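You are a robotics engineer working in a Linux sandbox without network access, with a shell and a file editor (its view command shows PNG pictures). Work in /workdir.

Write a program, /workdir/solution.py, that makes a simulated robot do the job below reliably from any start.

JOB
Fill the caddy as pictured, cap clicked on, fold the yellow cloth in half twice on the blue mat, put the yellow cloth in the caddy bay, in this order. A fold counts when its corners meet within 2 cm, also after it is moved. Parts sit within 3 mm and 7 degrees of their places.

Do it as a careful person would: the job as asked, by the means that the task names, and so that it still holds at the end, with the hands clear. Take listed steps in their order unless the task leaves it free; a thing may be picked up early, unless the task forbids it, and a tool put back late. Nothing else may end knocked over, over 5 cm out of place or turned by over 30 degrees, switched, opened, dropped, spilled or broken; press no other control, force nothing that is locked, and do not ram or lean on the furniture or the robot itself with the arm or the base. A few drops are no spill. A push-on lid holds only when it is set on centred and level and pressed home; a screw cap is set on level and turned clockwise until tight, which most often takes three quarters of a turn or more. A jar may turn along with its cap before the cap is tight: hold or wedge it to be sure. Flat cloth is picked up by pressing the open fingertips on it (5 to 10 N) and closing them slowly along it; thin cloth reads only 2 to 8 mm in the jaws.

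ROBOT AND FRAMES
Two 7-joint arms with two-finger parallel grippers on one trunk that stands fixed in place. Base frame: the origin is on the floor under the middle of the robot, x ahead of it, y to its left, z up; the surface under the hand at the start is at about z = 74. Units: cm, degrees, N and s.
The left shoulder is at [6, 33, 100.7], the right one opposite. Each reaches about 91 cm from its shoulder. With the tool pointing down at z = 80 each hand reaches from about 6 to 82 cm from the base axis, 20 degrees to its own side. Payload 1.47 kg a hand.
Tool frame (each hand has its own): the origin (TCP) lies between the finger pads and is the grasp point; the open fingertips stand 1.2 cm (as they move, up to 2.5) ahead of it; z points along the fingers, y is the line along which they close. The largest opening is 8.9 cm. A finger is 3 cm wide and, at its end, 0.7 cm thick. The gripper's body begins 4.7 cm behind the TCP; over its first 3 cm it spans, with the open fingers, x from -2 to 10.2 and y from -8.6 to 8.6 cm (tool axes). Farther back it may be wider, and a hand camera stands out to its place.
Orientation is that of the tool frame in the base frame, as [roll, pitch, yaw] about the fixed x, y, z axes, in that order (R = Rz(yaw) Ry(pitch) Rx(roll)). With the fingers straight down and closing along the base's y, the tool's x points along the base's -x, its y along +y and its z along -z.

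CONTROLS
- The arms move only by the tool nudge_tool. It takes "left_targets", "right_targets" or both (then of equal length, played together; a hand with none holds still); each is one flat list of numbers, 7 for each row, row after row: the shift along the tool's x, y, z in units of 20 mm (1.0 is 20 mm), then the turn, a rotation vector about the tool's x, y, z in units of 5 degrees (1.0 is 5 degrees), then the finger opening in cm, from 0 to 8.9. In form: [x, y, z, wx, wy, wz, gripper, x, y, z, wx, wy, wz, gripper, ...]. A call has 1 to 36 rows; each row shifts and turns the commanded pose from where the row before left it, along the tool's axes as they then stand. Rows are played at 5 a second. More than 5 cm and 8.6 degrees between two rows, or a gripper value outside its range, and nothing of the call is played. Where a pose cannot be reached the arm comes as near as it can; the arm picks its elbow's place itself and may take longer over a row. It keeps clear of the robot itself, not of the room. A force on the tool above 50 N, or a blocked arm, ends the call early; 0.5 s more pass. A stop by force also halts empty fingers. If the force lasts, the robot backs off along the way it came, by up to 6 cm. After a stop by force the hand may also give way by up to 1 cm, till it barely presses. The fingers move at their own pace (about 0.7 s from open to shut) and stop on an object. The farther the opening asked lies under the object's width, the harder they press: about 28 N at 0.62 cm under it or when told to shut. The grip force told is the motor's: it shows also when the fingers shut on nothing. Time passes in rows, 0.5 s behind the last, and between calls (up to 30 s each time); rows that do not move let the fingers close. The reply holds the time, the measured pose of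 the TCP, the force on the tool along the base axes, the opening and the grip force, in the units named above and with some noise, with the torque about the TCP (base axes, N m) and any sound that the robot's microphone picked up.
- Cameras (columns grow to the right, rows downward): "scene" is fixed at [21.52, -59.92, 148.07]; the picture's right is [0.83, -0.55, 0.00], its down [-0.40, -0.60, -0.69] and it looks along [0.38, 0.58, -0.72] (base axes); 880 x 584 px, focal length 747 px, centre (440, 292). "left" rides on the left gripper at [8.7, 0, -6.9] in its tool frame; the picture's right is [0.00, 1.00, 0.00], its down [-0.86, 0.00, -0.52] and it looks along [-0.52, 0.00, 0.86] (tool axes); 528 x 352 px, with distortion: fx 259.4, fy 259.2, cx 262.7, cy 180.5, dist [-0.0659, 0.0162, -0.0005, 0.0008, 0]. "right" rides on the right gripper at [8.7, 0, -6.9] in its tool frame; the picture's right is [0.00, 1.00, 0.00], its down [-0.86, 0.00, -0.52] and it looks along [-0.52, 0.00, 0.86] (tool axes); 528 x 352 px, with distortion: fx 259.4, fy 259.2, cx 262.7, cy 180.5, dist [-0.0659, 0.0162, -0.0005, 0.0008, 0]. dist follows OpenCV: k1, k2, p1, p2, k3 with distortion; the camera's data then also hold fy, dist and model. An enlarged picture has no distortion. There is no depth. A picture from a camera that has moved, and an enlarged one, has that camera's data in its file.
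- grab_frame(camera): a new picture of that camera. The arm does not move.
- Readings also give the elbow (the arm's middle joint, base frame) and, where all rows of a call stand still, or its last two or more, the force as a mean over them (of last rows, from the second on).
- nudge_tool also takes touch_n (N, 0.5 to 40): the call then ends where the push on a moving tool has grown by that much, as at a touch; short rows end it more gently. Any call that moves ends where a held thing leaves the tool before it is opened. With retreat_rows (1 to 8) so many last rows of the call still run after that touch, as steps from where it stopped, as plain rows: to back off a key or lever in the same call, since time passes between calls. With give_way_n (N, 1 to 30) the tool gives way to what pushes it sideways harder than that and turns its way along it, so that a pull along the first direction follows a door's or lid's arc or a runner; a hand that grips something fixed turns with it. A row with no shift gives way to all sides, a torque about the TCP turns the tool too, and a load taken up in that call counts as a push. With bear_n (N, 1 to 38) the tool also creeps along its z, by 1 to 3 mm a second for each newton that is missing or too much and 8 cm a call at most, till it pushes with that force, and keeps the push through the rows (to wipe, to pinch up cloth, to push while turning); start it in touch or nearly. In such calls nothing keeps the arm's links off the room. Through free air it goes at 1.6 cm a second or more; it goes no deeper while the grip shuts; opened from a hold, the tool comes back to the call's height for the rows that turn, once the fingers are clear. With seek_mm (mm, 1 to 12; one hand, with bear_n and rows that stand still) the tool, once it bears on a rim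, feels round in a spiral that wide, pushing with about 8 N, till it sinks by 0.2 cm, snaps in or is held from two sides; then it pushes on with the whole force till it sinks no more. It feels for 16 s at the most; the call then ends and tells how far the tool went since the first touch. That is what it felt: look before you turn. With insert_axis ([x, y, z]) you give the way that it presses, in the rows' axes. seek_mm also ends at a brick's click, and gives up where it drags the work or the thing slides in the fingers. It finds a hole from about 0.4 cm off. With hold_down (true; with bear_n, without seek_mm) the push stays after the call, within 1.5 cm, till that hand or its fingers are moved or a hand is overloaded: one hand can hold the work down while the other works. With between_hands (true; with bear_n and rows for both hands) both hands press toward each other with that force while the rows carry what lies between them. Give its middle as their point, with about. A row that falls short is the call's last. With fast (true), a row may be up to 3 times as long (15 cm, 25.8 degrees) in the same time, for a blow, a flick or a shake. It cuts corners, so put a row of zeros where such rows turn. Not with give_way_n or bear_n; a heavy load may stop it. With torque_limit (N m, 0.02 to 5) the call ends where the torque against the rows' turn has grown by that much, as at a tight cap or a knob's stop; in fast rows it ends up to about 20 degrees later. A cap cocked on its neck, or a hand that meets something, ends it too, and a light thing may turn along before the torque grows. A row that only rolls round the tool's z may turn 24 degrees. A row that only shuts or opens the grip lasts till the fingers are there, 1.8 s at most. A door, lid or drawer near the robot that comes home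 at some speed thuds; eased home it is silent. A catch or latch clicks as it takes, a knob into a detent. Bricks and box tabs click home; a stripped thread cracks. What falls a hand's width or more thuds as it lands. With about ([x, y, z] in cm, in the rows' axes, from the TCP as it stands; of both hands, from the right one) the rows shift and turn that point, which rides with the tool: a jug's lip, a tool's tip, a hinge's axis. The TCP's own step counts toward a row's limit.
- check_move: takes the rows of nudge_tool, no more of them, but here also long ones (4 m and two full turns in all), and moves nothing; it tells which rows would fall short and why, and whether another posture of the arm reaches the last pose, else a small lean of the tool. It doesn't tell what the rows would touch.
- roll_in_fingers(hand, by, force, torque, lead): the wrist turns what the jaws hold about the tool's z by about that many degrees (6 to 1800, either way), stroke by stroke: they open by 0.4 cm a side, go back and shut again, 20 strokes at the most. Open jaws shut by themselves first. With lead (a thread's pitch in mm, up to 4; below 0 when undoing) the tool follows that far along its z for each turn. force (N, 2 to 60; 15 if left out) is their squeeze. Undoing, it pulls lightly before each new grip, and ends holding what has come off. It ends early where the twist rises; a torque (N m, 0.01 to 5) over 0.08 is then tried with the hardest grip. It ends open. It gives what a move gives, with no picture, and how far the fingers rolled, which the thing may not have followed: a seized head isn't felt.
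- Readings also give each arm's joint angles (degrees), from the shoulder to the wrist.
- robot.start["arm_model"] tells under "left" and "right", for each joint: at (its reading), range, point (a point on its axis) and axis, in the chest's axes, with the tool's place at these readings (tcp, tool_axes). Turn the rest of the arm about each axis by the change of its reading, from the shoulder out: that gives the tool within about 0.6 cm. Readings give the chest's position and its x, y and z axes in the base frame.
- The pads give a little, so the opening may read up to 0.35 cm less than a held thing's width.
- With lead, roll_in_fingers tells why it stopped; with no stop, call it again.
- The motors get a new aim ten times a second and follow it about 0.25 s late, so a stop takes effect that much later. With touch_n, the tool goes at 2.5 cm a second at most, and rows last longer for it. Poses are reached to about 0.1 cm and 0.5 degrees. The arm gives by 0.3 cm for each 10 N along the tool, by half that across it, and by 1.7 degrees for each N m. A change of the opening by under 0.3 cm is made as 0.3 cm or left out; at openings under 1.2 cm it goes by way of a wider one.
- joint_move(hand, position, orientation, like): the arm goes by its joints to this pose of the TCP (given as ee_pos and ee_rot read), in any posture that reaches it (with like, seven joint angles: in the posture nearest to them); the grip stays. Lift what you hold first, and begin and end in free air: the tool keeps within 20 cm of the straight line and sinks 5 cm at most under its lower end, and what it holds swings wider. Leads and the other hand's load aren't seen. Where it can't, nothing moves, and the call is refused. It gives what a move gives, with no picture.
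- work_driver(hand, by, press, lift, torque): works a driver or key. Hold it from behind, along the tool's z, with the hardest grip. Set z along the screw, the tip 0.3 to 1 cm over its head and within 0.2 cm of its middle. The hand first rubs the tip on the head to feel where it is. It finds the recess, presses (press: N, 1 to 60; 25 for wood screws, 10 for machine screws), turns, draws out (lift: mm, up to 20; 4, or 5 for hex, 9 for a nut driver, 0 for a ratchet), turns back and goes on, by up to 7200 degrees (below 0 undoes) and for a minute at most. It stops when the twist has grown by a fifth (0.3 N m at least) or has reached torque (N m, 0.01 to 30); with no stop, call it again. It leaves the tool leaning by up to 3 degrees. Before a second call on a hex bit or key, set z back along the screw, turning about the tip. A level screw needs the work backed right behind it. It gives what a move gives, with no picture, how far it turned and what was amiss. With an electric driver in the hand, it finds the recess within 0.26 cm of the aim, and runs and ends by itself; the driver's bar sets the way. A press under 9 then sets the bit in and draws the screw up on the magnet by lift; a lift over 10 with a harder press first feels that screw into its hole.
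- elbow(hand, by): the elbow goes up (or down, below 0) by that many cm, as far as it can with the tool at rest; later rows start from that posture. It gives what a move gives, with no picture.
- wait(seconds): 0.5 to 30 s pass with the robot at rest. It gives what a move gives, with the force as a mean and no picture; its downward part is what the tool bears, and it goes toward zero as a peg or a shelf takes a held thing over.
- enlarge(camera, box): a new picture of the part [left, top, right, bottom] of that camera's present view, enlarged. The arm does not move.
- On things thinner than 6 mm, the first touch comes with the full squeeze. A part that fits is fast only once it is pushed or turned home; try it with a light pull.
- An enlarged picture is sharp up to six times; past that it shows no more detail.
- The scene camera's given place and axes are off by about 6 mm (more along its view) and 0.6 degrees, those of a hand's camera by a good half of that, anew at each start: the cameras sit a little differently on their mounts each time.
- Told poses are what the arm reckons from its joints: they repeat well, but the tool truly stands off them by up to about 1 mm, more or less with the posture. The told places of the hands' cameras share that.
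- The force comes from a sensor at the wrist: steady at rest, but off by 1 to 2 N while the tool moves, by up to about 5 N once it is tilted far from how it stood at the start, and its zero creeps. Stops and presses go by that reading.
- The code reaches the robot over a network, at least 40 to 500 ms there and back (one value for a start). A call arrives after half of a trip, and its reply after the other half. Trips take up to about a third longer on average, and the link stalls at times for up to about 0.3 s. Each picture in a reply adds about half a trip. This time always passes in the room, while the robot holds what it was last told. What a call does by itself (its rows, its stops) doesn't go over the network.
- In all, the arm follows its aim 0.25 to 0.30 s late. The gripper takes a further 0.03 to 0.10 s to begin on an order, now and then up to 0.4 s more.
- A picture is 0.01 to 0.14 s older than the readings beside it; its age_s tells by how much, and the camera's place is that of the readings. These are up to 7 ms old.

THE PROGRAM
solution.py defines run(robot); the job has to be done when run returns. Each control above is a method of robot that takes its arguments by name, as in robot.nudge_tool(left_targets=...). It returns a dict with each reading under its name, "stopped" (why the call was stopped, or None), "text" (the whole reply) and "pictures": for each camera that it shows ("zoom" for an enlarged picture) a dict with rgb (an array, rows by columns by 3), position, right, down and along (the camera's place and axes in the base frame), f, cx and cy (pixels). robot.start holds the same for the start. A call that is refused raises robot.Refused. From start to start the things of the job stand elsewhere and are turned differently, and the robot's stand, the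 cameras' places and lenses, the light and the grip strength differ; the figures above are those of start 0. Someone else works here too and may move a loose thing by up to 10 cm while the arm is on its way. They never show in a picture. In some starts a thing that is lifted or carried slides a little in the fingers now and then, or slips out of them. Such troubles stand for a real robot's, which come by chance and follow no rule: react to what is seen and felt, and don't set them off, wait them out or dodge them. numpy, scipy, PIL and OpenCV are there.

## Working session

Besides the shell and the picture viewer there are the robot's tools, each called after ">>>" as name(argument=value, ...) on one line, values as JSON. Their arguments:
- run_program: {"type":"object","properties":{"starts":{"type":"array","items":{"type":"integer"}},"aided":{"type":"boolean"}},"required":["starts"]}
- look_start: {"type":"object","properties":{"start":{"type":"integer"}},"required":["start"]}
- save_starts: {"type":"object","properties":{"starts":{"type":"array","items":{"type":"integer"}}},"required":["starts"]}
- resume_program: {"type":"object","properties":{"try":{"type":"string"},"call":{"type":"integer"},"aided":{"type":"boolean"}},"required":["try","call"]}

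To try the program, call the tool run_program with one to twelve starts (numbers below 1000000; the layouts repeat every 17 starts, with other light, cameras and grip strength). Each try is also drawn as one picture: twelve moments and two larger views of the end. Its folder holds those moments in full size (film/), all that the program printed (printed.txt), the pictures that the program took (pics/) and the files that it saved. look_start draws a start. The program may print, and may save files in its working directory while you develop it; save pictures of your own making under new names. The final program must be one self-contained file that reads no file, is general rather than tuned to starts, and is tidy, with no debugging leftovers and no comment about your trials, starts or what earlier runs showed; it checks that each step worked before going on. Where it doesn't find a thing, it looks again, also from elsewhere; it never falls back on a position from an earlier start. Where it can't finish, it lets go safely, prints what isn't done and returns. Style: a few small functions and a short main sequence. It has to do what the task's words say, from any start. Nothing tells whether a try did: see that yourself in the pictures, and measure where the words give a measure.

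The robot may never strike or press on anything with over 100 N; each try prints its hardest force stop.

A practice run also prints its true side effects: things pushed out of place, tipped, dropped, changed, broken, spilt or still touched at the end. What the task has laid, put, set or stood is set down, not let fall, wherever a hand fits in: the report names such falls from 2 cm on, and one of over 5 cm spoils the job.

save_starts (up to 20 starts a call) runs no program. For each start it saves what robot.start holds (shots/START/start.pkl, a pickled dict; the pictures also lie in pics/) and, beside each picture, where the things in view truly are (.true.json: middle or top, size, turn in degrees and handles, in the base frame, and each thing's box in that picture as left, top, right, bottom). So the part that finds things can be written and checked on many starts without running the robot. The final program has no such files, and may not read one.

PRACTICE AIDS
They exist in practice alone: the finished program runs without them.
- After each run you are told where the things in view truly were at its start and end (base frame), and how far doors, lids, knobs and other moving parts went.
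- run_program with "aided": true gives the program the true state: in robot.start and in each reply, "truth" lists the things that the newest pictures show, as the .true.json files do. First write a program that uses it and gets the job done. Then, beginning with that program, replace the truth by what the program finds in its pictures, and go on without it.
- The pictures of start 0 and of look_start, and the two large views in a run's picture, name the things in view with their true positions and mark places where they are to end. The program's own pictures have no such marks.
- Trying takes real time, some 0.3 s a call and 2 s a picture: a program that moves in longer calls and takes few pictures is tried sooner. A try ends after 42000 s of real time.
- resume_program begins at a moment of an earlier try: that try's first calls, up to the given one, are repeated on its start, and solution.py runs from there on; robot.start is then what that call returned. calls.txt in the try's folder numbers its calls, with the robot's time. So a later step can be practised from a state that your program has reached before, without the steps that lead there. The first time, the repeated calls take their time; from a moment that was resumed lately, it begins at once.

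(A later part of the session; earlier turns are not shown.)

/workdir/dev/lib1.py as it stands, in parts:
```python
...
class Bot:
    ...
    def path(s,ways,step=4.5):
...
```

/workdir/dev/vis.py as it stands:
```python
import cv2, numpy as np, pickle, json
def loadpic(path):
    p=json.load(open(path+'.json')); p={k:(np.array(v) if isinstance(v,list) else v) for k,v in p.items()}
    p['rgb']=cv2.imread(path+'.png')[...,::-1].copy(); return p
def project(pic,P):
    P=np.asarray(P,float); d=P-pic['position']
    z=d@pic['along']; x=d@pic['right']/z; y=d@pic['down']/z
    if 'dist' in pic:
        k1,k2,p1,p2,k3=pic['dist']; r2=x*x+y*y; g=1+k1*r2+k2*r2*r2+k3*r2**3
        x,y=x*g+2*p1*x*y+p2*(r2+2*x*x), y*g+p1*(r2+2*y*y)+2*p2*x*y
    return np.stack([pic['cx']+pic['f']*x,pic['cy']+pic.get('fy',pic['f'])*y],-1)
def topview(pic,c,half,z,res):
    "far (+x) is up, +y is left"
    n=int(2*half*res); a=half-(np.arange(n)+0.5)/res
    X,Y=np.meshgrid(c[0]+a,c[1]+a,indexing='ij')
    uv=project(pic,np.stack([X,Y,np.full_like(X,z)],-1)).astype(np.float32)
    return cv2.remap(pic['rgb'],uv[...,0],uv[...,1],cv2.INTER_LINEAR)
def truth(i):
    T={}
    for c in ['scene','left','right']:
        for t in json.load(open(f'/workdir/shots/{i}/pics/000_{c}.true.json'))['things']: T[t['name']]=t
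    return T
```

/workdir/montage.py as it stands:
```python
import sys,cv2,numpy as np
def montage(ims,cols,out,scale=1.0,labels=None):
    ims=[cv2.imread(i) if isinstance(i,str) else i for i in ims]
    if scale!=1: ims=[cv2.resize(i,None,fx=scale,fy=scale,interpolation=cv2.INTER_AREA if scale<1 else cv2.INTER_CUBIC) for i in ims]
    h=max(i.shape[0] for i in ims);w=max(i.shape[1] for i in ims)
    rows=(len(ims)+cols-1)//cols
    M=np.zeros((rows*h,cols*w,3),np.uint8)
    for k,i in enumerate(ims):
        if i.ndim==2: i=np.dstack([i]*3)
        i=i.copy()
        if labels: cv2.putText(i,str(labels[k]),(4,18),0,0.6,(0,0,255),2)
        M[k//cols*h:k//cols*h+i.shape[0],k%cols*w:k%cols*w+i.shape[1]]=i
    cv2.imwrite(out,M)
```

>>> run_program(starts=[0,1,2,3,5,7,8,9,10,11,14,16], aided=true)

```text
start 0: the program ran to its end; ended at 255 s after 106 calls; force stops 0; side effects: none; picture: runs/034_start0/film.png
truly, at the start (base frame, cm): white caddy middle [55.7, -9.9, 75.4], turned 7.0 degrees; screen spray middle [49.9, -32.0, 79.3], turned -61.0 degrees; dust brush middle [41.4, -20.9, 78.4], turned -99.0 degrees; swab tube middle [66.6, -30.2, 78.0], turned 61.0 degrees; cleaning putty pot middle [38.6, -13.2, 76.1], turned -60.0 degrees; spray cap middle [43.7, -30.2, 75.4], turned -171.0 degrees; yellow cloth middle [59.8, 38.2, 75.8], its own corners [[63.3, 43.2, 74.1], [55.2, 40.1, 74.1], [53.0, 28.9, 74.2], [70.9, 39.2, 74.1]], 27% lying open; blue mat top [55.2, 13.5, 74.1], turned -90.0 degrees; caddy bay top [56.1, -13.3, 74.5], turned 7.0 degrees; white charging lead middle [47.6, -41.5, 74.2]; wide white plug middle [59.0, -38.8, 74.4], turned -90.0 degrees
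truly, at the end (base frame, cm): white caddy middle [55.7, -9.9, 75.4], turned 7.0 degrees; screen spray middle [49.9, -32.0, 79.3], turned -61.0 degrees; dust brush middle [41.4, -20.9, 78.4], turned -99.0 degrees; swab tube middle [66.6, -30.2, 78.0], turned 61.0 degrees; cleaning putty pot middle [38.6, -13.2, 76.1], turned -60.0 degrees; spray cap middle [43.7, -30.2, 75.4], turned -171.0 degrees; yellow cloth middle [54.3, 23.0, 74.6], its own corners [[54.7, 32.1, 74.2], [61.0, 8.0, 74.2], [37.0, 14.3, 74.4], [49.2, 41.1, 74.1]], 72% lying open; blue mat top [55.2, 13.5, 74.1], turned -90.0 degrees; caddy bay top [56.1, -13.3, 74.5], turned 7.0 degrees; marker pen middle [19.0, 63.6, 86.9], turned 5.0 degrees; desk fan middle [17.1, 84.1, 105.9], turned -10.0 degrees; caddy leaflet middle [85.3, 2.3, 87.3], turned -90.0 degrees

start 1: the program ran to its end; ended at 239 s after 109 calls; force stops 0; side effects: none; picture: runs/034_start1/film.png
truly, at the start (base frame, cm): white caddy middle [51.6, -12.5, 75.4], turned 175.0 degrees; screen spray middle [48.1, -31.0, 79.3], turned -137.0 degrees; dust brush middle [34.2, -30.2, 78.4], turned -90.0 degrees; swab tube middle [36.2, -22.2, 78.0], turned -93.0 degrees; cleaning putty pot middle [36.6, -15.0, 76.1], turned -91.0 degrees; spray cap middle [58.1, -30.9, 75.4], turned 18.0 degrees; yellow cloth middle [50.4, 28.5, 75.8], its own corners [[53.9, 35.2, 74.5], [46.8, 30.5, 74.1], [43.9, 16.6, 74.2], [61.3, 29.4, 74.2]], 27% lying open; blue mat top [50.2, 8.5, 74.1], turned -90.0 degrees; caddy bay top [51.8, -9.0, 74.6], turned 175.0 degrees; wide white plug middle [54.0, -43.8, 74.4], turned -90.0 degrees; white charging lead middle [42.6, -46.5, 74.2]; caddy leaflet middle [79.6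, 6.6, 87.3], turned -88.0 degrees; blue cased phone middle [68.2, -45.1, 78.9], turned -90.0 degrees; slim white plug middle [54.0, -49.2, 74.4], turned -90.0 degrees
truly, at the end (base frame, cm): white caddy middle [51.6, -12.5, 75.4], turned 175.0 degrees; screen spray middle [48.1, -31.0, 79.3], turned -137.0 degrees; dust brush middle [34.2, -30.2, 78.4], turned -90.0 degrees; swab tube middle [36.2, -22.2, 78.0], turned -93.0 degrees; cleaning putty pot middle [36.6, -15.0, 76.1], turned -91.0 degrees; spray cap middle [58.1, -30.9, 75.4], turned 18.0 degrees; yellow cloth middle [53.4, 18.9, 75.0], its own corners [[54.1, 32.2, 74.1], [52.8, 3.8, 74.3], [40.3, 8.6, 74.2], [53.0, 33.4, 74.8]], 46% lying open; blue mat top [50.2, 8.5, 74.1], turned -90.0 degrees; caddy bay top [51.8, -9.0, 74.6], turned 175.0 degrees; caddy leaflet middle [79.6, 6.6, 87.3], turned -88.0 degrees; desk fan middle [12.1, 79.1, 105.9], turned -10.0 degrees

start 2: the program ran to its end; ended at 268 s after 107 calls; force stops 0; side effects: none; picture: runs/034_start2/film.png
truly, at the start (base frame, cm): white caddy middle [71.5, -26.7, 75.3], turned 90.0 degrees; screen spray middle [50.6, -35.0, 79.3], turned 127.0 degrees; dust brush middle [51.7, -14.4, 78.4], turned -119.0 degrees; swab tube middle [51.9, -19.1, 78.0], turned 110.0 degrees; cleaning putty pot middle [46.2, -15.1, 76.1], turned -90.0 degrees; spray cap middle [52.1, -25.4, 75.4], turned -150.0 degrees; yellow cloth middle [62.4, 31.7, 75.7], its own corners [[65.4, 38.8, 74.5], [58.8, 32.9, 74.1], [58.2, 20.0, 74.2], [72.8, 32.6, 74.1]], 25% lying open; blue mat top [60.2, 8.5, 74.1], turned -90.0 degrees; caddy bay top [75.0, -26.7, 74.4], turned 90.0 degrees; wide white plug middle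 [64.0, -43.8, 74.4], turned -90.0 degrees; white charging lead middle [52.6, -46.5, 74.2]; slim white plug middle [64.0, -49.2, 74.4], turned -90.0 degrees; blue cased phone middle [78.2, -45.1, 78.9], turned -90.0 degrees; wide black plug middle [64.0, -54.8, 74.4], turned -90.0 degrees; black charging lead middle [52.6, -57.5, 74.2]; red cased phone middle [78.2, -55.5, 78.9], turned -90.0 degrees
truly, at the end (base frame, cm): white caddy middle [71.5, -26.7, 75.3], turned 90.0 degrees; screen spray middle [50.6, -35.0, 79.3], turned 127.0 degrees; dust brush middle [51.7, -14.4, 78.4], turned -119.0 degrees; swab tube middle [51.9, -19.1, 78.0], turned 110.0 degrees; cleaning putty pot middle [46.2, -15.1, 76.1], turned -90.0 degrees; spray cap middle [52.1, -25.4, 75.4], turned -150.0 degrees; yellow cloth middle [49.2, 11.1, 74.7], its own corners [[55.6, 4.5, 74.2], [57.1, 4.8, 74.2], [52.1, 0.9, 74.3], [51.9, 6.8, 74.2]], 30% lying open; blue mat top [60.2, 8.5, 74.1], turned -90.0 degrees; caddy bay top [75.0, -26.7, 74.4], turned 90.0 degrees; marker pen middle [24.0, 58.6, 86.9], turned 5.0 degrees; desk fan speed dial middle [20.8, 72.2, 90.7], turned to 0.0 degrees (shut 0.0, open 120.0); desk fan vanes middle [21.3, 75.0, 112.5], turned to 0.0 degrees (shut 0.0, open 180.0); desk fan middle [22.1, 79.1, 105.9], turned -10.0 degrees; ink pad middle [5.0, 63.6, 86.8], turned 0.0 degrees
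truly, parts that move: desk fan speed dial turns from 0 (shut) to 120 (open) degrees: 0 at the start, 0 to 0 on the way, 0 at the end; desk fan vanes turns from 0 (shut) to 180 (open) degrees: 0 at the start, 0 to 0 on the way, 0 at the end

start 3: the program ran to its end; ended at 194 s after 79 calls; force stops 0; side effects: none; picture: runs/034_start3/film.png
truly, at the start (base frame, cm): white caddy middle [47.9, -19.4, 75.3], turned -88.0 degrees; screen spray middle [35.5, -35.0, 79.3], turned -30.0 degrees; dust brush middle [31.2, -22.0, 78.4], turned -90.0 degrees; swab tube middle [29.4, -14.8, 78.0], turned -55.0 degrees; cleaning putty pot middle [28.9, -27.8, 76.1], turned -117.0 degrees; spray cap middle [43.3, -35.9, 75.4], turned 68.0 degrees; yellow cloth middle [48.3, 37.9, 75.4], its own corners [[53.7, 42.8, 74.1], [44.8, 40.5, 74.1], [37.4, 30.2, 74.2], [58.9, 34.9, 74.1]], 29% lying open; blue mat top [45.2, 13.5, 74.1], turned -90.0 degrees; caddy bay top [44.4, -19.5, 74.4], turned -88.0 degrees; wide white plug middle [49.0, -38.8, 74.4], turned -90.0 degrees; white charging lead middle [37.6, -41.5, 74.2]; blue cased phone middle [63.2, -40.1, 78.9], turned -90.0 degrees; slim white plug middle [49.0, -44.2, 74.4], turned -90.0 degrees; caddy leaflet middle [74.9, 12.5, 87.3], turned -91.0 degrees; wide black plug middle [49.0, -49.8, 74.4], turned -90.0 degrees; black charging lead middle [37.6, -52.5, 74.2]
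truly, at the end (base frame, cm): white caddy middle [47.9, -19.4, 75.3], turned -88.0 degrees; screen spray middle [35.5, -35.0, 79.3], turned -30.0 degrees; dust brush middle [31.2, -22.0, 78.4], turned -90.0 degrees; swab tube middle [29.4, -14.8, 78.0], turned -55.0 degrees; cleaning putty pot middle [28.9, -27.8, 76.1], turned -117.0 degrees; yellow cloth middle [38.7, 9.6, 75.0], its own corners [[47.6, 5.0, 74.2], [48.6, 5.2, 74.2], [37.9, -2.7, 74.2], [36.1, 9.7, 74.2]], 33% lying open; blue mat top [45.2, 13.5, 74.1], turned -90.0 degrees; caddy bay top [44.4, -19.5, 74.4], turned -88.0 degrees; caddy leaflet middle [74.9, 12.5, 87.3], turned -91.0 degrees

start 5: the program ran to its end; ended at 251 s after 107 calls; force stops 0; side effects: none; picture: runs/034_start5/film.png
truly, at the start (base frame, cm): white caddy middle [64.8, -13.2, 75.3], turned -93.0 degrees; screen spray middle [43.5, -29.3, 79.3], turned 145.0 degrees; dust brush middle [46.2, -22.3, 78.4], turned -58.0 degrees; swab tube middle [50.5, -27.7, 78.0], turned -115.0 degrees; cleaning putty pot middle [44.9, -10.1, 76.1], turned -86.0 degrees; spray cap middle [44.2, -16.3, 75.4], turned 38.0 degrees; yellow cloth middle [63.6, 51.4, 75.7], its own corners [[68.3, 56.6, 74.4], [60.3, 53.8, 74.1], [55.4, 42.1, 74.6], [74.6, 50.2, 74.1]], 27% lying open; blue mat top [60.2, 18.5, 74.1], turned -90.0 degrees; caddy bay top [61.3, -13.0, 74.4], turned -93.0 degrees; white charging lead middle [52.6, -36.5, 74.2]
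truly, at the end (base frame, cm): white caddy middle [64.8, -13.2, 75.3], turned -93.0 degrees; screen spray middle [43.5, -29.3, 79.3], turned 145.0 degrees; dust brush middle [46.2, -22.3, 78.4], turned -58.0 degrees; swab tube middle [50.5, -27.7, 78.0], turned -115.0 degrees; cleaning putty pot middle [44.9, -10.1, 76.1], turned -86.0 degrees; spray cap middle [44.2, -16.3, 75.4], turned 38.0 degrees; yellow cloth middle [56.9, 16.0, 74.3], its own corners [[42.2, 30.6, 74.2], [43.0, 1.4, 74.7], [66.7, 1.5, 75.1], [66.1, 30.6, 74.4]], 92% lying open; blue mat top [60.2, 18.5, 74.1], turned -90.0 degrees; caddy bay top [61.3, -13.0, 74.4], turned -93.0 degrees; marker pen middle [24.0, 68.6, 86.9], turned 5.0 degrees; caddy leaflet middle [89.8, 16.5, 87.3], turned -90.0 degrees

start 7: the program ran to its end; ended at 182 s after 79 calls; force stops 0; side effects: none; picture: runs/034_start7/film.png
truly, at the start (base frame, cm): white caddy middle [57.5, -23.6, 75.3], turned 90.0 degrees; screen spray middle [67.4, -9.0, 79.3], turned 37.0 degrees; dust brush middle [39.4, -22.4, 78.4], turned -72.0 degrees; swab tube middle [38.8, -27.5, 78.0], turned -95.0 degrees; cleaning putty pot middle [38.6, -12.6, 76.1], turned -159.0 degrees; spray cap middle [40.1, -34.3, 75.4], turned -26.0 degrees; yellow cloth middle [59.1, 39.0, 75.7], its own corners [[60.0, 46.1, 74.2], [54.9, 39.1, 74.1], [58.1, 26.1, 74.2], [68.3, 43.5, 74.1]], 26% lying open; blue mat top [55.2, 13.5, 74.1], turned -90.0 degrees; caddy bay top [61.0, -23.6, 74.4], turned 90.0 degrees; white charging lead middle [47.6, -41.5, 74.2]; wide white plug middle [59.0, -38.8, 74.4], turned -90.0 degrees; slim white plug middle [59.0, -44.2, 74.4], turned -90.0 degrees
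truly, at the end (base frame, cm): white caddy middle [57.5, -23.6, 75.3], turned 90.0 degrees; screen spray middle [67.4, -9.0, 79.3], turned 37.0 degrees; dust brush middle [39.4, -22.4, 78.4], turned -72.0 degrees; swab tube middle [38.8, -27.5, 78.0], turned -95.0 degrees; cleaning putty pot middle [38.6, -12.6, 76.1], turned -159.0 degrees; spray cap middle [40.1, -34.3, 75.4], turned -26.0 degrees; yellow cloth middle [44.9, 10.6, 74.9], its own corners [[51.6, 5.1, 74.5], [54.5, 6.3, 74.2], [50.6, 6.5, 74.2], [47.6, 7.4, 74.2]], 28% lying open; blue mat top [55.2, 13.5, 74.1], turned -90.0 degrees; caddy bay top [61.0, -23.6, 74.4], turned 90.0 degrees; desk fan middle [17.1, 84.1, 105.9], turned -10.0 degrees

start 8: the program ran to its end; ended at 258 s after 106 calls; force stops 0; side effects: none; picture: runs/034_start8/film.png
truly, at the start (base frame, cm): white caddy middle [74.5, -17.4, 75.4], turned -172.0 degrees; screen spray middle [60.0, -42.5, 79.3], turned 134.0 degrees; dust brush middle [56.6, -29.3, 78.4], turned -128.0 degrees; swab tube middle [53.4, -40.6, 78.0], turned -23.0 degrees; cleaning putty pot middle [58.9, -19.3, 76.1], turned -179.0 degrees; spray cap middle [83.0, -37.7, 75.4], turned 76.0 degrees; yellow cloth middle [74.4, 23.8, 75.7], its own corners [[79.6, 29.6, 74.7], [70.9, 26.5, 74.1], [64.3, 13.8, 74.2], [85.1, 21.1, 74.2]], 29% lying open; blue mat top [70.2, 3.5, 74.1], turned -90.0 degrees; caddy bay top [74.0, -13.9, 74.6], turned -172.0 degrees; white charging lead middle [62.6, -51.5, 74.2]; wide white plug middle [74.0, -48.8, 74.4], turned -90.0 degrees
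truly, at the end (base frame, cm): white caddy middle [74.5, -17.4, 75.4], turned -172.0 degrees; screen spray middle [60.0, -42.5, 79.3], turned 134.0 degrees; dust brush middle [56.6, -29.3, 78.4], turned -128.0 degrees; swab tube middle [53.4, -40.6, 78.0], turned -23.0 degrees; cleaning putty pot middle [58.9, -19.3, 76.1], turned -179.0 degrees; spray cap middle [83.0, -37.7, 75.4], turned 76.0 degrees; yellow cloth middle [60.4, 13.3, 74.3], its own corners [[67.4, 28.2, 74.2], [67.4, -1.1, 74.3], [67.1, -1.6, 74.2], [67.2, 28.0, 74.1]], 52% lying open; blue mat top [70.2, 3.5, 74.1], turned -90.0 degrees; caddy bay top [74.0, -13.9, 74.6], turned -172.0 degrees; desk fan middle [32.1, 74.1, 105.9], turned -10.0 degrees

start 9: the program ran to its end; ended at 286 s after 121 calls; force stops 0; side effects: none; picture: runs/034_start9/film.png
truly, at the start (base frame, cm): white caddy middle [53.7, -9.4, 75.4], turned 176.0 degrees; screen spray middle [39.8, -29.0, 79.3], turned 63.0 degrees; dust brush middle [37.0, -15.8, 78.4], turned -107.0 degrees; swab tube middle [35.9, -22.1, 78.0], turned -57.0 degrees; cleaning putty pot middle [35.2, -10.5, 76.1], turned -87.0 degrees; spray cap middle [55.8, -30.6, 75.4], turned 45.0 degrees; yellow cloth middle [47.3, 41.6, 75.9], its own corners [[52.0, 47.0, 74.1], [44.3, 44.3, 74.1], [40.1, 30.7, 75.1], [58.0, 41.9, 74.1]], 25% lying open; blue mat top [50.2, 13.5, 74.1], turned -90.0 degrees; caddy bay top [53.9, -5.9, 74.6], turned 176.0 degrees; wide white plug middle [54.0, -38.8, 74.4], turned -90.0 degrees; white charging lead middle [42.6, -41.5, 74.2]; caddy leaflet middle [78.8, 11.8, 87.3], turned -90.0 degrees; blue cased phone middle [68.2, -40.1, 78.9], turned -90.0 degrees; slim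 white plug middle [54.0, -44.2, 74.4], turned -90.0 degrees
truly, at the end (base frame, cm): white caddy middle [53.7, -9.4, 75.4], turned 176.0 degrees; screen spray middle [39.8, -29.0, 79.3], turned 63.0 degrees; dust brush middle [37.0, -15.8, 78.4], turned -107.0 degrees; swab tube middle [35.9, -22.1, 78.0], turned -57.0 degrees; cleaning putty pot middle [35.2, -10.5, 76.1], turned -87.0 degrees; spray cap middle [55.8, -30.6, 75.4], turned 45.0 degrees; yellow cloth middle [48.2, -3.5, 75.9], its own corners [[48.0, 7.3, 77.5], [60.8, -3.1, 74.7], [46.4, -10.1, 74.6], [46.0, 4.4, 74.2]], 34% lying open; blue mat top [50.2, 13.5, 74.1], turned -90.0 degrees; caddy bay top [53.9, -5.9, 74.6], turned 176.0 degrees; marker pen middle [14.0, 63.6, 86.9], turned 5.0 degrees; caddy leaflet middle [78.8, 11.8, 87.3], turned -90.0 degrees; wide white plug middle [54.0, -38.8, 74.4], turned -90.0 degrees; desk fan vanes middle [11.4, 80.0, 112.5], turned to 0.0 degrees (shut 0.0, open 180.0); blue cased phone middle [68.2, -40.1, 78.9], turned -90.0 degrees; white charging lead middle [42.6, -41.5, 74.2]; desk fan middle [12.1, 84.1, 105.9], turned -10.0 degrees
truly, parts that move: desk fan speed dial turns from 0 (shut) to 120 (open) degrees: 0 at the start, 0 to 0 on the way, 0 at the end; desk fan vanes turns from 0 (shut) to 180 (open) degrees: 0 at the start, 0 to 0 on the way, 0 at the end

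start 10: the program ran to its end; ended at 261 s after 109 calls; force stops 0; side effects: none; picture: runs/034_start10/film.png
truly, at the start (base frame, cm): white caddy middle [59.7, -13.3, 75.3], turned -90.0 degrees; screen spray middle [46.5, -29.4, 79.3], turned 103.0 degrees; dust brush middle [40.1, -18.7, 78.4], turned -79.0 degrees; swab tube middle [42.2, -23.1, 78.0], turned 81.0 degrees; cleaning putty pot middle [40.8, -11.4, 76.1], turned -3.0 degrees; spray cap middle [39.2, -4.8, 75.4], turned 154.0 degrees; yellow cloth middle [53.9, 44.8, 75.7], its own corners [[57.8, 49.8, 74.1], [50.7, 47.4, 74.1], [44.6, 37.2, 74.2], [65.9, 43.9, 74.1]], 28% lying open; blue mat top [55.2, 18.5, 74.1], turned -90.0 degrees; caddy bay top [56.2, -13.3, 74.4], turned -90.0 degrees; white charging lead middle [47.6, -36.5, 74.2]; wide white plug middle [59.0, -33.8, 74.4], turned -90.0 degrees; slim white plug middle [59.0, -39.2, 74.4], turned -90.0 degrees; blue cased phone middle [73.2, -35.1, 78.9], turned -90.0 degrees
truly, at the end (base frame, cm): white caddy middle [59.7, -13.3, 75.3], turned -90.0 degrees; screen spray middle [46.5, -29.4, 79.3], turned 103.0 degrees; dust brush middle [40.1, -18.7, 78.4], turned -79.0 degrees; swab tube middle [42.2, -23.1, 78.0], turned 81.0 degrees; cleaning putty pot middle [40.8, -11.4, 76.1], turned -3.0 degrees; spray cap middle [39.2, -4.8, 75.4], turned 154.0 degrees; yellow cloth middle [60.3, 15.9, 75.0], its own corners [[56.3, 29.3, 74.2], [59.4, 1.2, 74.3], [54.7, 2.1, 74.3], [54.8, 30.4, 75.0]], 38% lying open; blue mat top [55.2, 18.5, 74.1], turned -90.0 degrees; caddy bay top [56.2, -13.3, 74.4], turned -90.0 degrees; marker pen middle [19.0, 68.6, 86.9], turned 5.0 degrees; caddy leaflet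 middle [84.8, 16.5, 87.3], turned -90.0 degrees; desk fan speed dial middle [15.8, 82.2, 90.7], turned to 0.0 degrees (shut 0.0, open 120.0)
truly, parts that move: desk fan speed dial turns from 0 (shut) to 120 (open) degrees: 0 at the start, 0 to 0 on the way, 0 at the end

start 11: the program ran to its end; ended at 282 s after 106 calls; force stops 0; side effects: none; picture: runs/034_start11/film.png
truly, at the start (base frame, cm): white caddy middle [74.7, -28.3, 75.3], turned -90.0 degrees; screen spray middle [62.8, -43.4, 79.3], turned -25.0 degrees; dust brush middle [56.2, -32.0, 78.4], turned -90.0 degrees; swab tube middle [53.4, -27.6, 78.0], turned 25.0 degrees; cleaning putty pot middle [55.0, -21.2, 76.1], turned -150.0 degrees; spray cap middle [55.0, -37.2, 75.4], turned -67.0 degrees; yellow cloth middle [73.0, 25.7, 75.7], its own corners [[73.8, 33.2, 74.1], [68.7, 26.3, 74.1], [68.9, 14.8, 74.2], [82.0, 29.2, 74.1]], 26% lying open; blue mat top [70.2, 3.5, 74.1], turned -90.0 degrees; caddy bay top [71.2, -28.3, 74.4], turned -90.0 degrees; white charging lead middle [62.6, -51.5, 74.2]; wide white plug middle [74.0, -48.8, 74.4], turned -90.0 degrees; marker pen middle [34.0, 53.6, 86.9], turned 5.0 degrees; slim white plug middle [74.0, -54.2, 74.4], turned -90.0 degrees
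truly, at the end (base frame, cm): white caddy middle [74.7, -28.3, 75.3], turned -90.0 degrees; screen spray middle [62.8, -43.4, 79.3], turned -25.0 degrees; dust brush middle [56.2, -32.0, 78.4], turned -90.0 degrees; swab tube middle [53.4, -27.6, 78.0], turned 25.0 degrees; cleaning putty pot middle [55.0, -21.2, 76.1], turned -150.0 degrees; spray cap middle [55.0, -37.2, 75.4], turned -67.0 degrees; yellow cloth middle [60.3, 6.7, 74.4], its own corners [[67.4, 21.5, 74.3], [67.3, -7.9, 74.3], [67.2, -8.2, 74.2], [67.0, 21.2, 74.2]], 50% lying open; blue mat top [70.2, 3.5, 74.1], turned -90.0 degrees; caddy bay top [71.2, -28.3, 74.4], turned -90.0 degrees; marker pen middle [34.0, 53.6, 86.9], turned 5.0 degrees; desk fan speed dial middle [30.8, 67.2, 90.7], turned to 0.0 degrees (shut 0.0, open 120.0); desk fan middle [32.1, 74.1, 105.9], turned -10.0 degrees; ink pad middle [15.0, 58.6, 86.8], turned 0.0 degrees
truly, parts that move: desk fan speed dial turns from 0 (shut) to 120 (open) degrees: 0 at the start, 0 to 0 on the way, 0 at the end

start 14: the program ran to its end; ended at 208 s after 91 calls; force stops 0; side effects: none; picture: runs/034_start14/film.png
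truly, at the start (base frame, cm): white caddy middle [74.7, -18.3, 75.3], turned -90.0 degrees; screen spray middle [72.1, -32.1, 79.3], turned -104.0 degrees; dust brush middle [54.4, -22.4, 78.4], turned -67.0 degrees; swab tube middle [55.6, -17.7, 78.0], turned -111.0 degrees; cleaning putty pot middle [55.2, -10.3, 76.1], turned -42.0 degrees; spray cap middle [57.3, -30.6, 75.4], turned -116.0 degrees; yellow cloth middle [66.6, 41.5, 75.8], its own corners [[69.8, 47.5, 74.5], [62.2, 43.2, 74.1], [60.1, 30.7, 76.1], [78.1, 41.8, 74.2]], 27% lying open; blue mat top [70.2, 13.5, 74.1], turned -90.0 degrees; caddy bay top [71.2, -18.3, 74.4], turned -90.0 degrees
truly, at the end (base frame, cm): white caddy middle [74.7, -18.3, 75.3], turned -90.0 degrees; screen spray middle [72.1, -32.1, 79.3], turned -104.0 degrees; dust brush middle [54.4, -22.4, 78.4], turned -67.0 degrees; swab tube middle [55.6, -17.7, 78.0], turned -111.0 degrees; cleaning putty pot middle [55.2, -10.3, 76.1], turned -42.0 degrees; spray cap middle [57.3, -30.6, 75.4], turned -116.0 degrees; yellow cloth middle [71.4, -18.0, 75.4], its own corners [[65.8, -24.2, 74.5], [64.7, -24.7, 75.6], [64.2, -23.6, 75.1], [64.1, -21.3, 75.1]], 26% lying open; blue mat top [70.2, 13.5, 74.1], turned -90.0 degrees; caddy bay top [71.2, -18.3, 74.4], turned -90.0 degrees; wide white plug middle [74.0, -38.8, 74.4], turned -90.0 degrees; white charging lead middle [62.6, -41.5, 74.2]; desk fan vanes middle [31.3, 80.0, 112.5], turned to 0.0 degrees (shut 0.0, open 180.0); slim white plug middle [74.0, -44.2, 74.4], turned -90.0 degrees; blue cased phone middle [88.2, -40.1, 78.9], turned -90.0 degrees; desk fan middle [32.1, 84.1, 105.9], turned -10.0 degrees; wide black plug middle [74.0, -49.8, 74.4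], turned -90.0 degrees
truly, parts that move: desk fan speed dial turns from 0 (shut) to 120 (open) degrees: 0 at the start, 0 to 0 on the way, 0 at the end; desk fan vanes turns from 0 (shut) to 180 (open) degrees: 0 at the start, 0 to 0 on the way, 0 at the end

start 16: the program ran to its end; ended at 262 s after 107 calls; force stops 0; side effects: none; picture: runs/034_start16/film.png
truly, at the start (base frame, cm): white caddy middle [67.2, -6.1, 75.4], turned -1.0 degrees; screen spray middle [49.5, -29.3, 79.3], turned -112.0 degrees; dust brush middle [43.5, -14.9, 78.4], turned -113.0 degrees; swab tube middle [49.6, -15.7, 78.0], turned 63.0 degrees; cleaning putty pot middle [47.7, -4.4, 76.1], turned -67.0 degrees; spray cap middle [64.8, -27.1, 75.4], turned 135.0 degrees; yellow cloth middle [61.5, 50.0, 75.7], its own corners [[63.6, 56.7, 74.1], [58.1, 50.5, 74.1], [56.8, 38.8, 74.3], [72.3, 53.2, 74.1]], 26% lying open; blue mat top [60.2, 18.5, 74.1], turned -90.0 degrees; caddy bay top [67.1, -9.6, 74.5], turned -1.0 degrees; white charging lead middle [52.6, -36.5, 74.2]; caddy leaflet middle [89.8, 16.5, 87.3], turned -90.0 degrees; wide white plug middle [64.0, -33.8, 74.4], turned -90.0 degrees; slim white plug middle [64.0, -39.2, 74.4], turned -90.0 degrees; black charging lead middle [52.6, -47.5, 74.2]
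truly, at the end (base frame, cm): white caddy middle [67.2, -6.1, 75.4], turned -1.0 degrees; screen spray middle [49.5, -29.3, 79.3], turned -112.0 degrees; dust brush middle [43.5, -14.9, 78.4], turned -113.0 degrees; swab tube middle [49.6, -15.7, 78.0], turned 63.0 degrees; cleaning putty pot middle [47.7, -4.4, 76.1], turned -67.0 degrees; spray cap middle [64.8, -27.1, 75.4], turned 135.0 degrees; yellow cloth middle [66.8, -7.5, 75.7], its own corners [[71.4, -8.3, 75.2], [70.1, -15.8, 74.6], [73.7, -15.6, 74.5], [73.9, -5.6, 75.9]], 25% lying open; blue mat top [60.2, 18.5, 74.1], turned -90.0 degrees; caddy bay top [67.1, -9.6, 74.5], turned -1.0 degrees; marker pen middle [24.0, 68.6, 86.9], turned 5.0 degrees; wide white plug middle [64.0, -33.8, 74.4], turned -90.0 degrees; blue cased phone middle [78.2, -35.1, 78.9], turned -90.0 degrees; white charging lead middle [52.6, -36.5, 74.2]; slim white plug middle [64.0, -39.2, 74.4], turned -90.0 degrees; caddy leaflet middle [89.8, 16.5, 87.3], turned -90.0 degrees; desk fan speed dial middle [20.9, 82.2, 90.7], turned to 0.0 degrees (shut 0.0, open 120.0)
truly, parts that move: desk fan speed dial turns from 0 (shut) to 120 (open) degrees: 0 at the start, 0 to 0 on the way, 0 at the end
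```

```bash
cd /workdir; for k in 0 1 2 3 5 7 8 9 10 11 14 16; do echo "== $k"; grep -E "SEE|UPSET|END|FOLD|!!|taut|BAY" runs/034_start$k/log.txt | sed -E 's/\|.*\|//; s/SEE \[[^]]*\]/ /; s/FOLD([12]).*/FOLD\1/; s/area //; s/ turn [-0-9.]*//; s/taut ([0-9]+\.[0-9])[0-9]*.*/taut \1/; s/ [0-9]+:[0-9]+$//' | cut -c1-110 | paste -sd';' | sed -E 's/ +/ /g'; done
```

```text
== 0
 204 w 18.57 d 18.16 full 0.604 gap 20.7/20.7 39.6; 282 w 28.27 d 16.83 full 0.593 gap 28.1/28.1 56.5; taut 19.6; 663 w 28.20 d 27.33 full 0.861 gap 37.7/37.7 88.8; taut 26.7; 756 w 29.77 d 26.21 full 0.969 gap 38.1/38.1 123.4;FOLD1; 428 w 30.06 d 15.06 full 0.945 gap 30.1/30.1 153.7; !! 166.3 stopped in row 3 (right hand): the held thing left the tool; the commanded pose is now the measure;UPSET stopped in row 3 (right hand): the held thing left the tool; the commanded pose is now the measured one; 418 w 30.00 d 14.63 full 0.952 gap 29.8/29.8 177.2; taut 26.8; 350 w 30.18 d 15.79 full 0.735 gap 29.0/29.0 213.1; taut 27.8;END the cloth is not folded; 278 w 13.90 d 25.76 full 0.776 gap 35.1/35.1 252.2; 593 w 29.26 d 26.02 full 0.779 gap 35.1/35.1 254.8
== 1
 203 w 19.70 d 17.91 full 0.574 gap 21.6/21.6 40.1; 360 w 32.32 d 18.07 full 0.616 gap 32.7/32.7 55.2; taut 26.5; 742 w 29.56 d 26.51 full 0.947 gap 39.4/39.4 87.7; taut 26.6; 760 w 29.65 d 26.40 full 0.971 gap 38.1/38.1 119.8;FOLD1; 428 w 29.89 d 14.78 full 0.968 gap 30.0/30.0 148.1;FOLD2;UPSET the cloth is not in the fingers; 343 w 24.63 d 14.61 full 0.952 gap 24.9/24.9 174.2; taut 26.2; 318 w 29.07 d 12.50 full 0.874 gap 27.6/27.6 202.0; 327 w 29.11 d 12.87 full 0.874 gap 27.6/27.6 203.5; taut 25.5;END the cloth is not folded; 278 w 21.43 d 16.47 full 0.787 gap 29.6/29.6 236.3; 373 w 29.86 d 16.52 full 0.756 gap 29.6/29.6 239.0
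== 2
 196 w 21.22 d 15.32 full 0.602 gap 20.1/20.1 45.6; 268 w 31.31 d 15.46 full 0.554 gap 31.5/31.7 62.8; taut 17.0; 566 w 23.05 d 28.27 full 0.869 gap 34.9/34.9 94.2; taut 26.3; 709 w 29.84 d 25.16 full 0.944 gap 36.3/36.3 133.0; taut 26.5; 724 w 29.81 d 25.03 full 0.971 gap 36.8/36.8 168.2; taut 26.5; 731 w 29.89 d 25.30 full 0.966 gap 36.9/36.9 203.2;FOLD1; 430 w 29.97 d 14.70 full 0.976 gap 29.8/29.8 231.1;FOLD2; 245 w 18.03 d 17.43 full 0.781 gap 6.3/6.3 266.9
== 3
 229 w 21.45 d 16.42 full 0.649 gap 22.0/22.0 41.6; 410 w 33.01 d 20.63 full 0.602 gap 34.0/34.0 58.5; taut 26.2; 767 w 29.24 d 28.47 full 0.921 gap 39.8/39.8 93.8; taut 26.3; 765 w 29.71 d 26.47 full 0.973 gap 38.1/38.1 127.9;FOLD1; 433 w 30.10 d 14.79 full 0.973 gap 30.0/30.0 158.7;FOLD2; 275 w 20.61 d 19.63 full 0.679 gap 13.3/13.3 193.4
== 5
 203 w 18.07 d 19.32 full 0.581 gap 20.8/20.8 39.3; 359 w 26.21 d 22.80 full 0.600 gap 32.2/32.2 54.4; taut 20.2; 692 w 29.11 d 28.30 full 0.840 gap 38.8/38.8 88.9; taut 26.7; 764 w 29.69 d 26.64 full 0.966 gap 37.9/37.9 122.2;FOLD1; 427 w 30.00 d 14.60 full 0.976 gap 30.0/30.0 152.1;FOLD2;UPSET the cloth is not in the fingers; 348 w 24.90 d 14.95 full 0.934 gap 25.4/25.4 179.9; taut 26.7; 755 w 29.77 d 27.72 full 0.914 gap 39.5/39.5 213.8; taut 26.5;END the cloth is not folded; 525 w 22.17 d 26.17 full 0.905 gap 38.0/38.1 248.1; 745 w 29.10 d 26.15 full 0.979 gap 38.0/38.1 250.5
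== 7
 200 w 22.14 d 15.28 full 0.592 gap 20.2/20.2 38.2; 441 w 25.78 d 28.11 full 0.609 gap 33.4/33.4 54.2; taut 26.5; 752 w 30.11 d 26.45 full 0.945 gap 39.4/39.4 85.6; taut 26.7; 770 w 30.01 d 26.44 full 0.970 gap 38.3/38.3 119.5;FOLD1; 432 w 30.09 d 14.70 full 0.976 gap 30.1/30.1 148.8;FOLD2; 238 w 16.39 d 18.14 full 0.800 gap 7.0/7.0 182.0
== 8
 219 w 21.72 d 15.89 full 0.634 gap 22.0/22.0 42.0; 437 w 20.84 d 28.22 full 0.743 gap 30.5/30.5 56.6; taut 23.8; 813 w 29.68 d 29.43 full 0.931 gap 41.5/41.5 93.0; !! 105.7 stopped in row 3 (left hand): the held thing left the tool; the commanded pose is now the measured;UPSET stopped in row 3 (left hand): the held thing left the tool; the commanded pose is now the measured one; 814 w 29.55 d 29.28 full 0.941 gap 40.0/40.0 116.9; taut 26.6; 682 w 30.08 d 24.42 full 0.929 gap 36.4/36.4 153.7; taut 26.3; 743 w 30.09 d 25.75 full 0.959 gap 37.7/37.7 188.8; taut 26.6; 749 w 30.17 d 25.77 full 0.963 gap 37.1/37.1 223.3;FOLD1;END the cloth is not folded; 299 w 23.59 d 14.95 full 0.847 gap 29.8/29.8 255.2; 425 w 29.78 d 14.75 full 0.967 gap 29.8/29.8 257.8
== 9
 187 w 19.48 d 15.92 full 0.604 gap 21.1/21.1 40.3; 275 w 28.74 d 16.13 full 0.593 gap 29.1/29.1 55.1; taut 19.6; 643 w 25.42 d 28.80 full 0.879 gap 30.0/30.0 88.8; taut 20.6; 747 w 29.58 d 26.32 full 0.959 gap 37.5/37.5 122.0; taut 26.0; 727 w 29.90 d 25.60 full 0.950 gap 37.4/37.4 157.0; taut 26.6; 768 w 29.64 d 26.47 full 0.979 gap 38.0/38.0 193.2;FOLD1; 431 w 29.96 d 14.80 full 0.972 gap 29.8/29.8 223.7;FOLD2; 220 w 15.46 d 14.98 full 0.950 gap 1.8/1.9 258.9;BAY [41.6 10.94]; 270 w 16.41 d 21.98 full 0.749 gap 17.5/17.7 285.6
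== 10
 201 w 16.60 d 17.66 full 0.687 gap 22.3/22.3 41.3; 408 w 28.53 d 23.17 full 0.617 gap 32.8/32.8 58.8; taut 25.6; 714 w 29.25 d 26.66 full 0.916 gap 39.7/39.7 93.3; taut 26.3; 758 w 29.70 d 26.40 full 0.967 gap 38.0/38.0 126.7;FOLD1; 429 w 29.99 d 14.60 full 0.980 gap 29.9/29.9 156.5;FOLD2;UPSET the cloth is not in the fingers; 343 w 25.10 d 14.85 full 0.921 gap 25.3/25.3 185.0; taut 25.2; 369 w 28.41 d 15.31 full 0.848 gap 27.8/27.8 221.0; 372 w 28.46 d 15.54 full 0.840 gap 27.8/27.8 222.5; taut 26.5;END the cloth is not folded; 196 w 21.78 d 11.12 full 0.808 gap 29.6/29.6 258.3; 294 w 30.44 d 11.09 full 0.872 gap 29.6/29.6 260.7
== 11
 198 w 18.53 d 17.45 full 0.611 gap 19.5/19.5 45.7; 435 w 22.75 d 28.59 full 0.669 gap 32.7/32.7 64.2; taut 23.7; 779 w 28.97 d 29.19 full 0.922 gap 39.6/39.6 103.9;UPSET the cloth is not in the fingers; 806 w 29.40 d 29.53 full 0.929 gap 40.1/40.2 131.0; taut 26.8; 687 w 29.38 d 26.23 full 0.892 gap 37.2/37.2 169.5; taut 26.2; 719 w 29.74 d 24.87 full 0.972 gap 36.8/36.8 206.7; taut 26.7; 735 w 29.93 d 25.32 full 0.969 gap 37.0/37.0 244.0;FOLD1;END the cloth is not folded; 230 w 16.03 d 14.60 full 0.982 gap 29.7/29.7 278.7; 423 w 29.64 d 14.60 full 0.976 gap 29.7/29.7 281.7
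== 14
 198 w 18.41 d 17.43 full 0.617 gap 21.1/21.2 39.1; 404 w 27.67 d 23.56 full 0.620 gap 32.5/32.5 54.7; taut 25.5; 711 w 29.99 d 25.74 full 0.922 gap 40.4/40.4 89.9; taut 26.5; 760 w 29.89 d 26.25 full 0.968 gap 38.0/38.0 123.7;FOLD1; 426 w 29.99 d 14.60 full 0.973 gap 30.0/30.0 149.6;FOLD2; 216 w 15.45 d 14.65 full 0.954 gap 1.9/1.9 184.5;BAY [60.34 3.3 ]; 217 w 15.02 d 15.63 full 0.923 gap 3.5/3.5 207.7
== 16
 204 w 17.76 d 17.07 full 0.672 gap 21.2/21.2 40.9; 346 w 31.50 d 17.05 full 0.645 gap 32.4/32.4 56.7; taut 26.0; 763 w 29.64 d 28.11 full 0.916 gap 41.2/41.2 91.2; taut 26.5; 758 w 30.06 d 26.28 full 0.960 gap 38.2/38.2 125.0; taut 26.6; 764 w 29.60 d 26.70 full 0.967 gap 38.3/38.3 161.9;FOLD1; 427 w 30.20 d 14.60 full 0.969 gap 30.2/30.2 193.8;FOLD2; 228 w 16.10 d 15.99 full 0.885 gap 5.2/5.2 235.2;BAY [52.05 12.93]; 218 w 15.53 d 15.85 full 0.885 gap 10.9/11.0 261.4
```

```bash
cd /workdir; cat > dev/seq.py <<'E'
import sys,glob,re; sys.path.insert(0,'/workdir'); sys.path.insert(0,'/workdir/dev')
from vis import *
from montage import montage
# usage: seq.py run starts first cols px [half] : top views of the cloth pictures (first<0: from the end)
run=sys.argv[1]; cols=int(sys.argv[4]); first=int(sys.argv[3]); px=int(sys.argv[5]); half=float(sys.argv[6]) if len(sys.argv)>6 else 19; ims=[];lab=[]
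for s in sys.argv[2].split(','):
    d=f'/workdir/runs/{run}_start{s}'; fs=[f for f in sorted(glob.glob(d+'/pics/*.png')) if '/000_' not in f and f.endswith(('left.png','right.png'))]
    log=open(d+'/log.txt').read(); see=re.findall(r'SEE \[\s*(\S+)\s+(\S+?)\s*\]',log)
    ids=re.findall(r'SEE .* #(\d+)',log)
    row=list(zip([fs[int(i)] for i in ids] if ids else fs[len(fs)-len(see):],see))[first:][:cols]
    for f,c in row: ims.append(topview(loadpic(f[:-4]),np.array(c,float),half,74.2,px/half/2)[:px,:px,::-1].copy()); lab.append(s+':'+f.split('/')[-1][:3])
    for _ in range(cols-len(row)): ims.append(ims[-1]*0); lab.append('')
montage(ims,int(sys.argv[7]) if len(sys.argv)>7 else cols,'/workdir/tmp/m.png',1,lab)
E
python3 dev/seq.py 034 0,1,2,5,8,9,10,11 1 8 190
```

```text
(no output)
```

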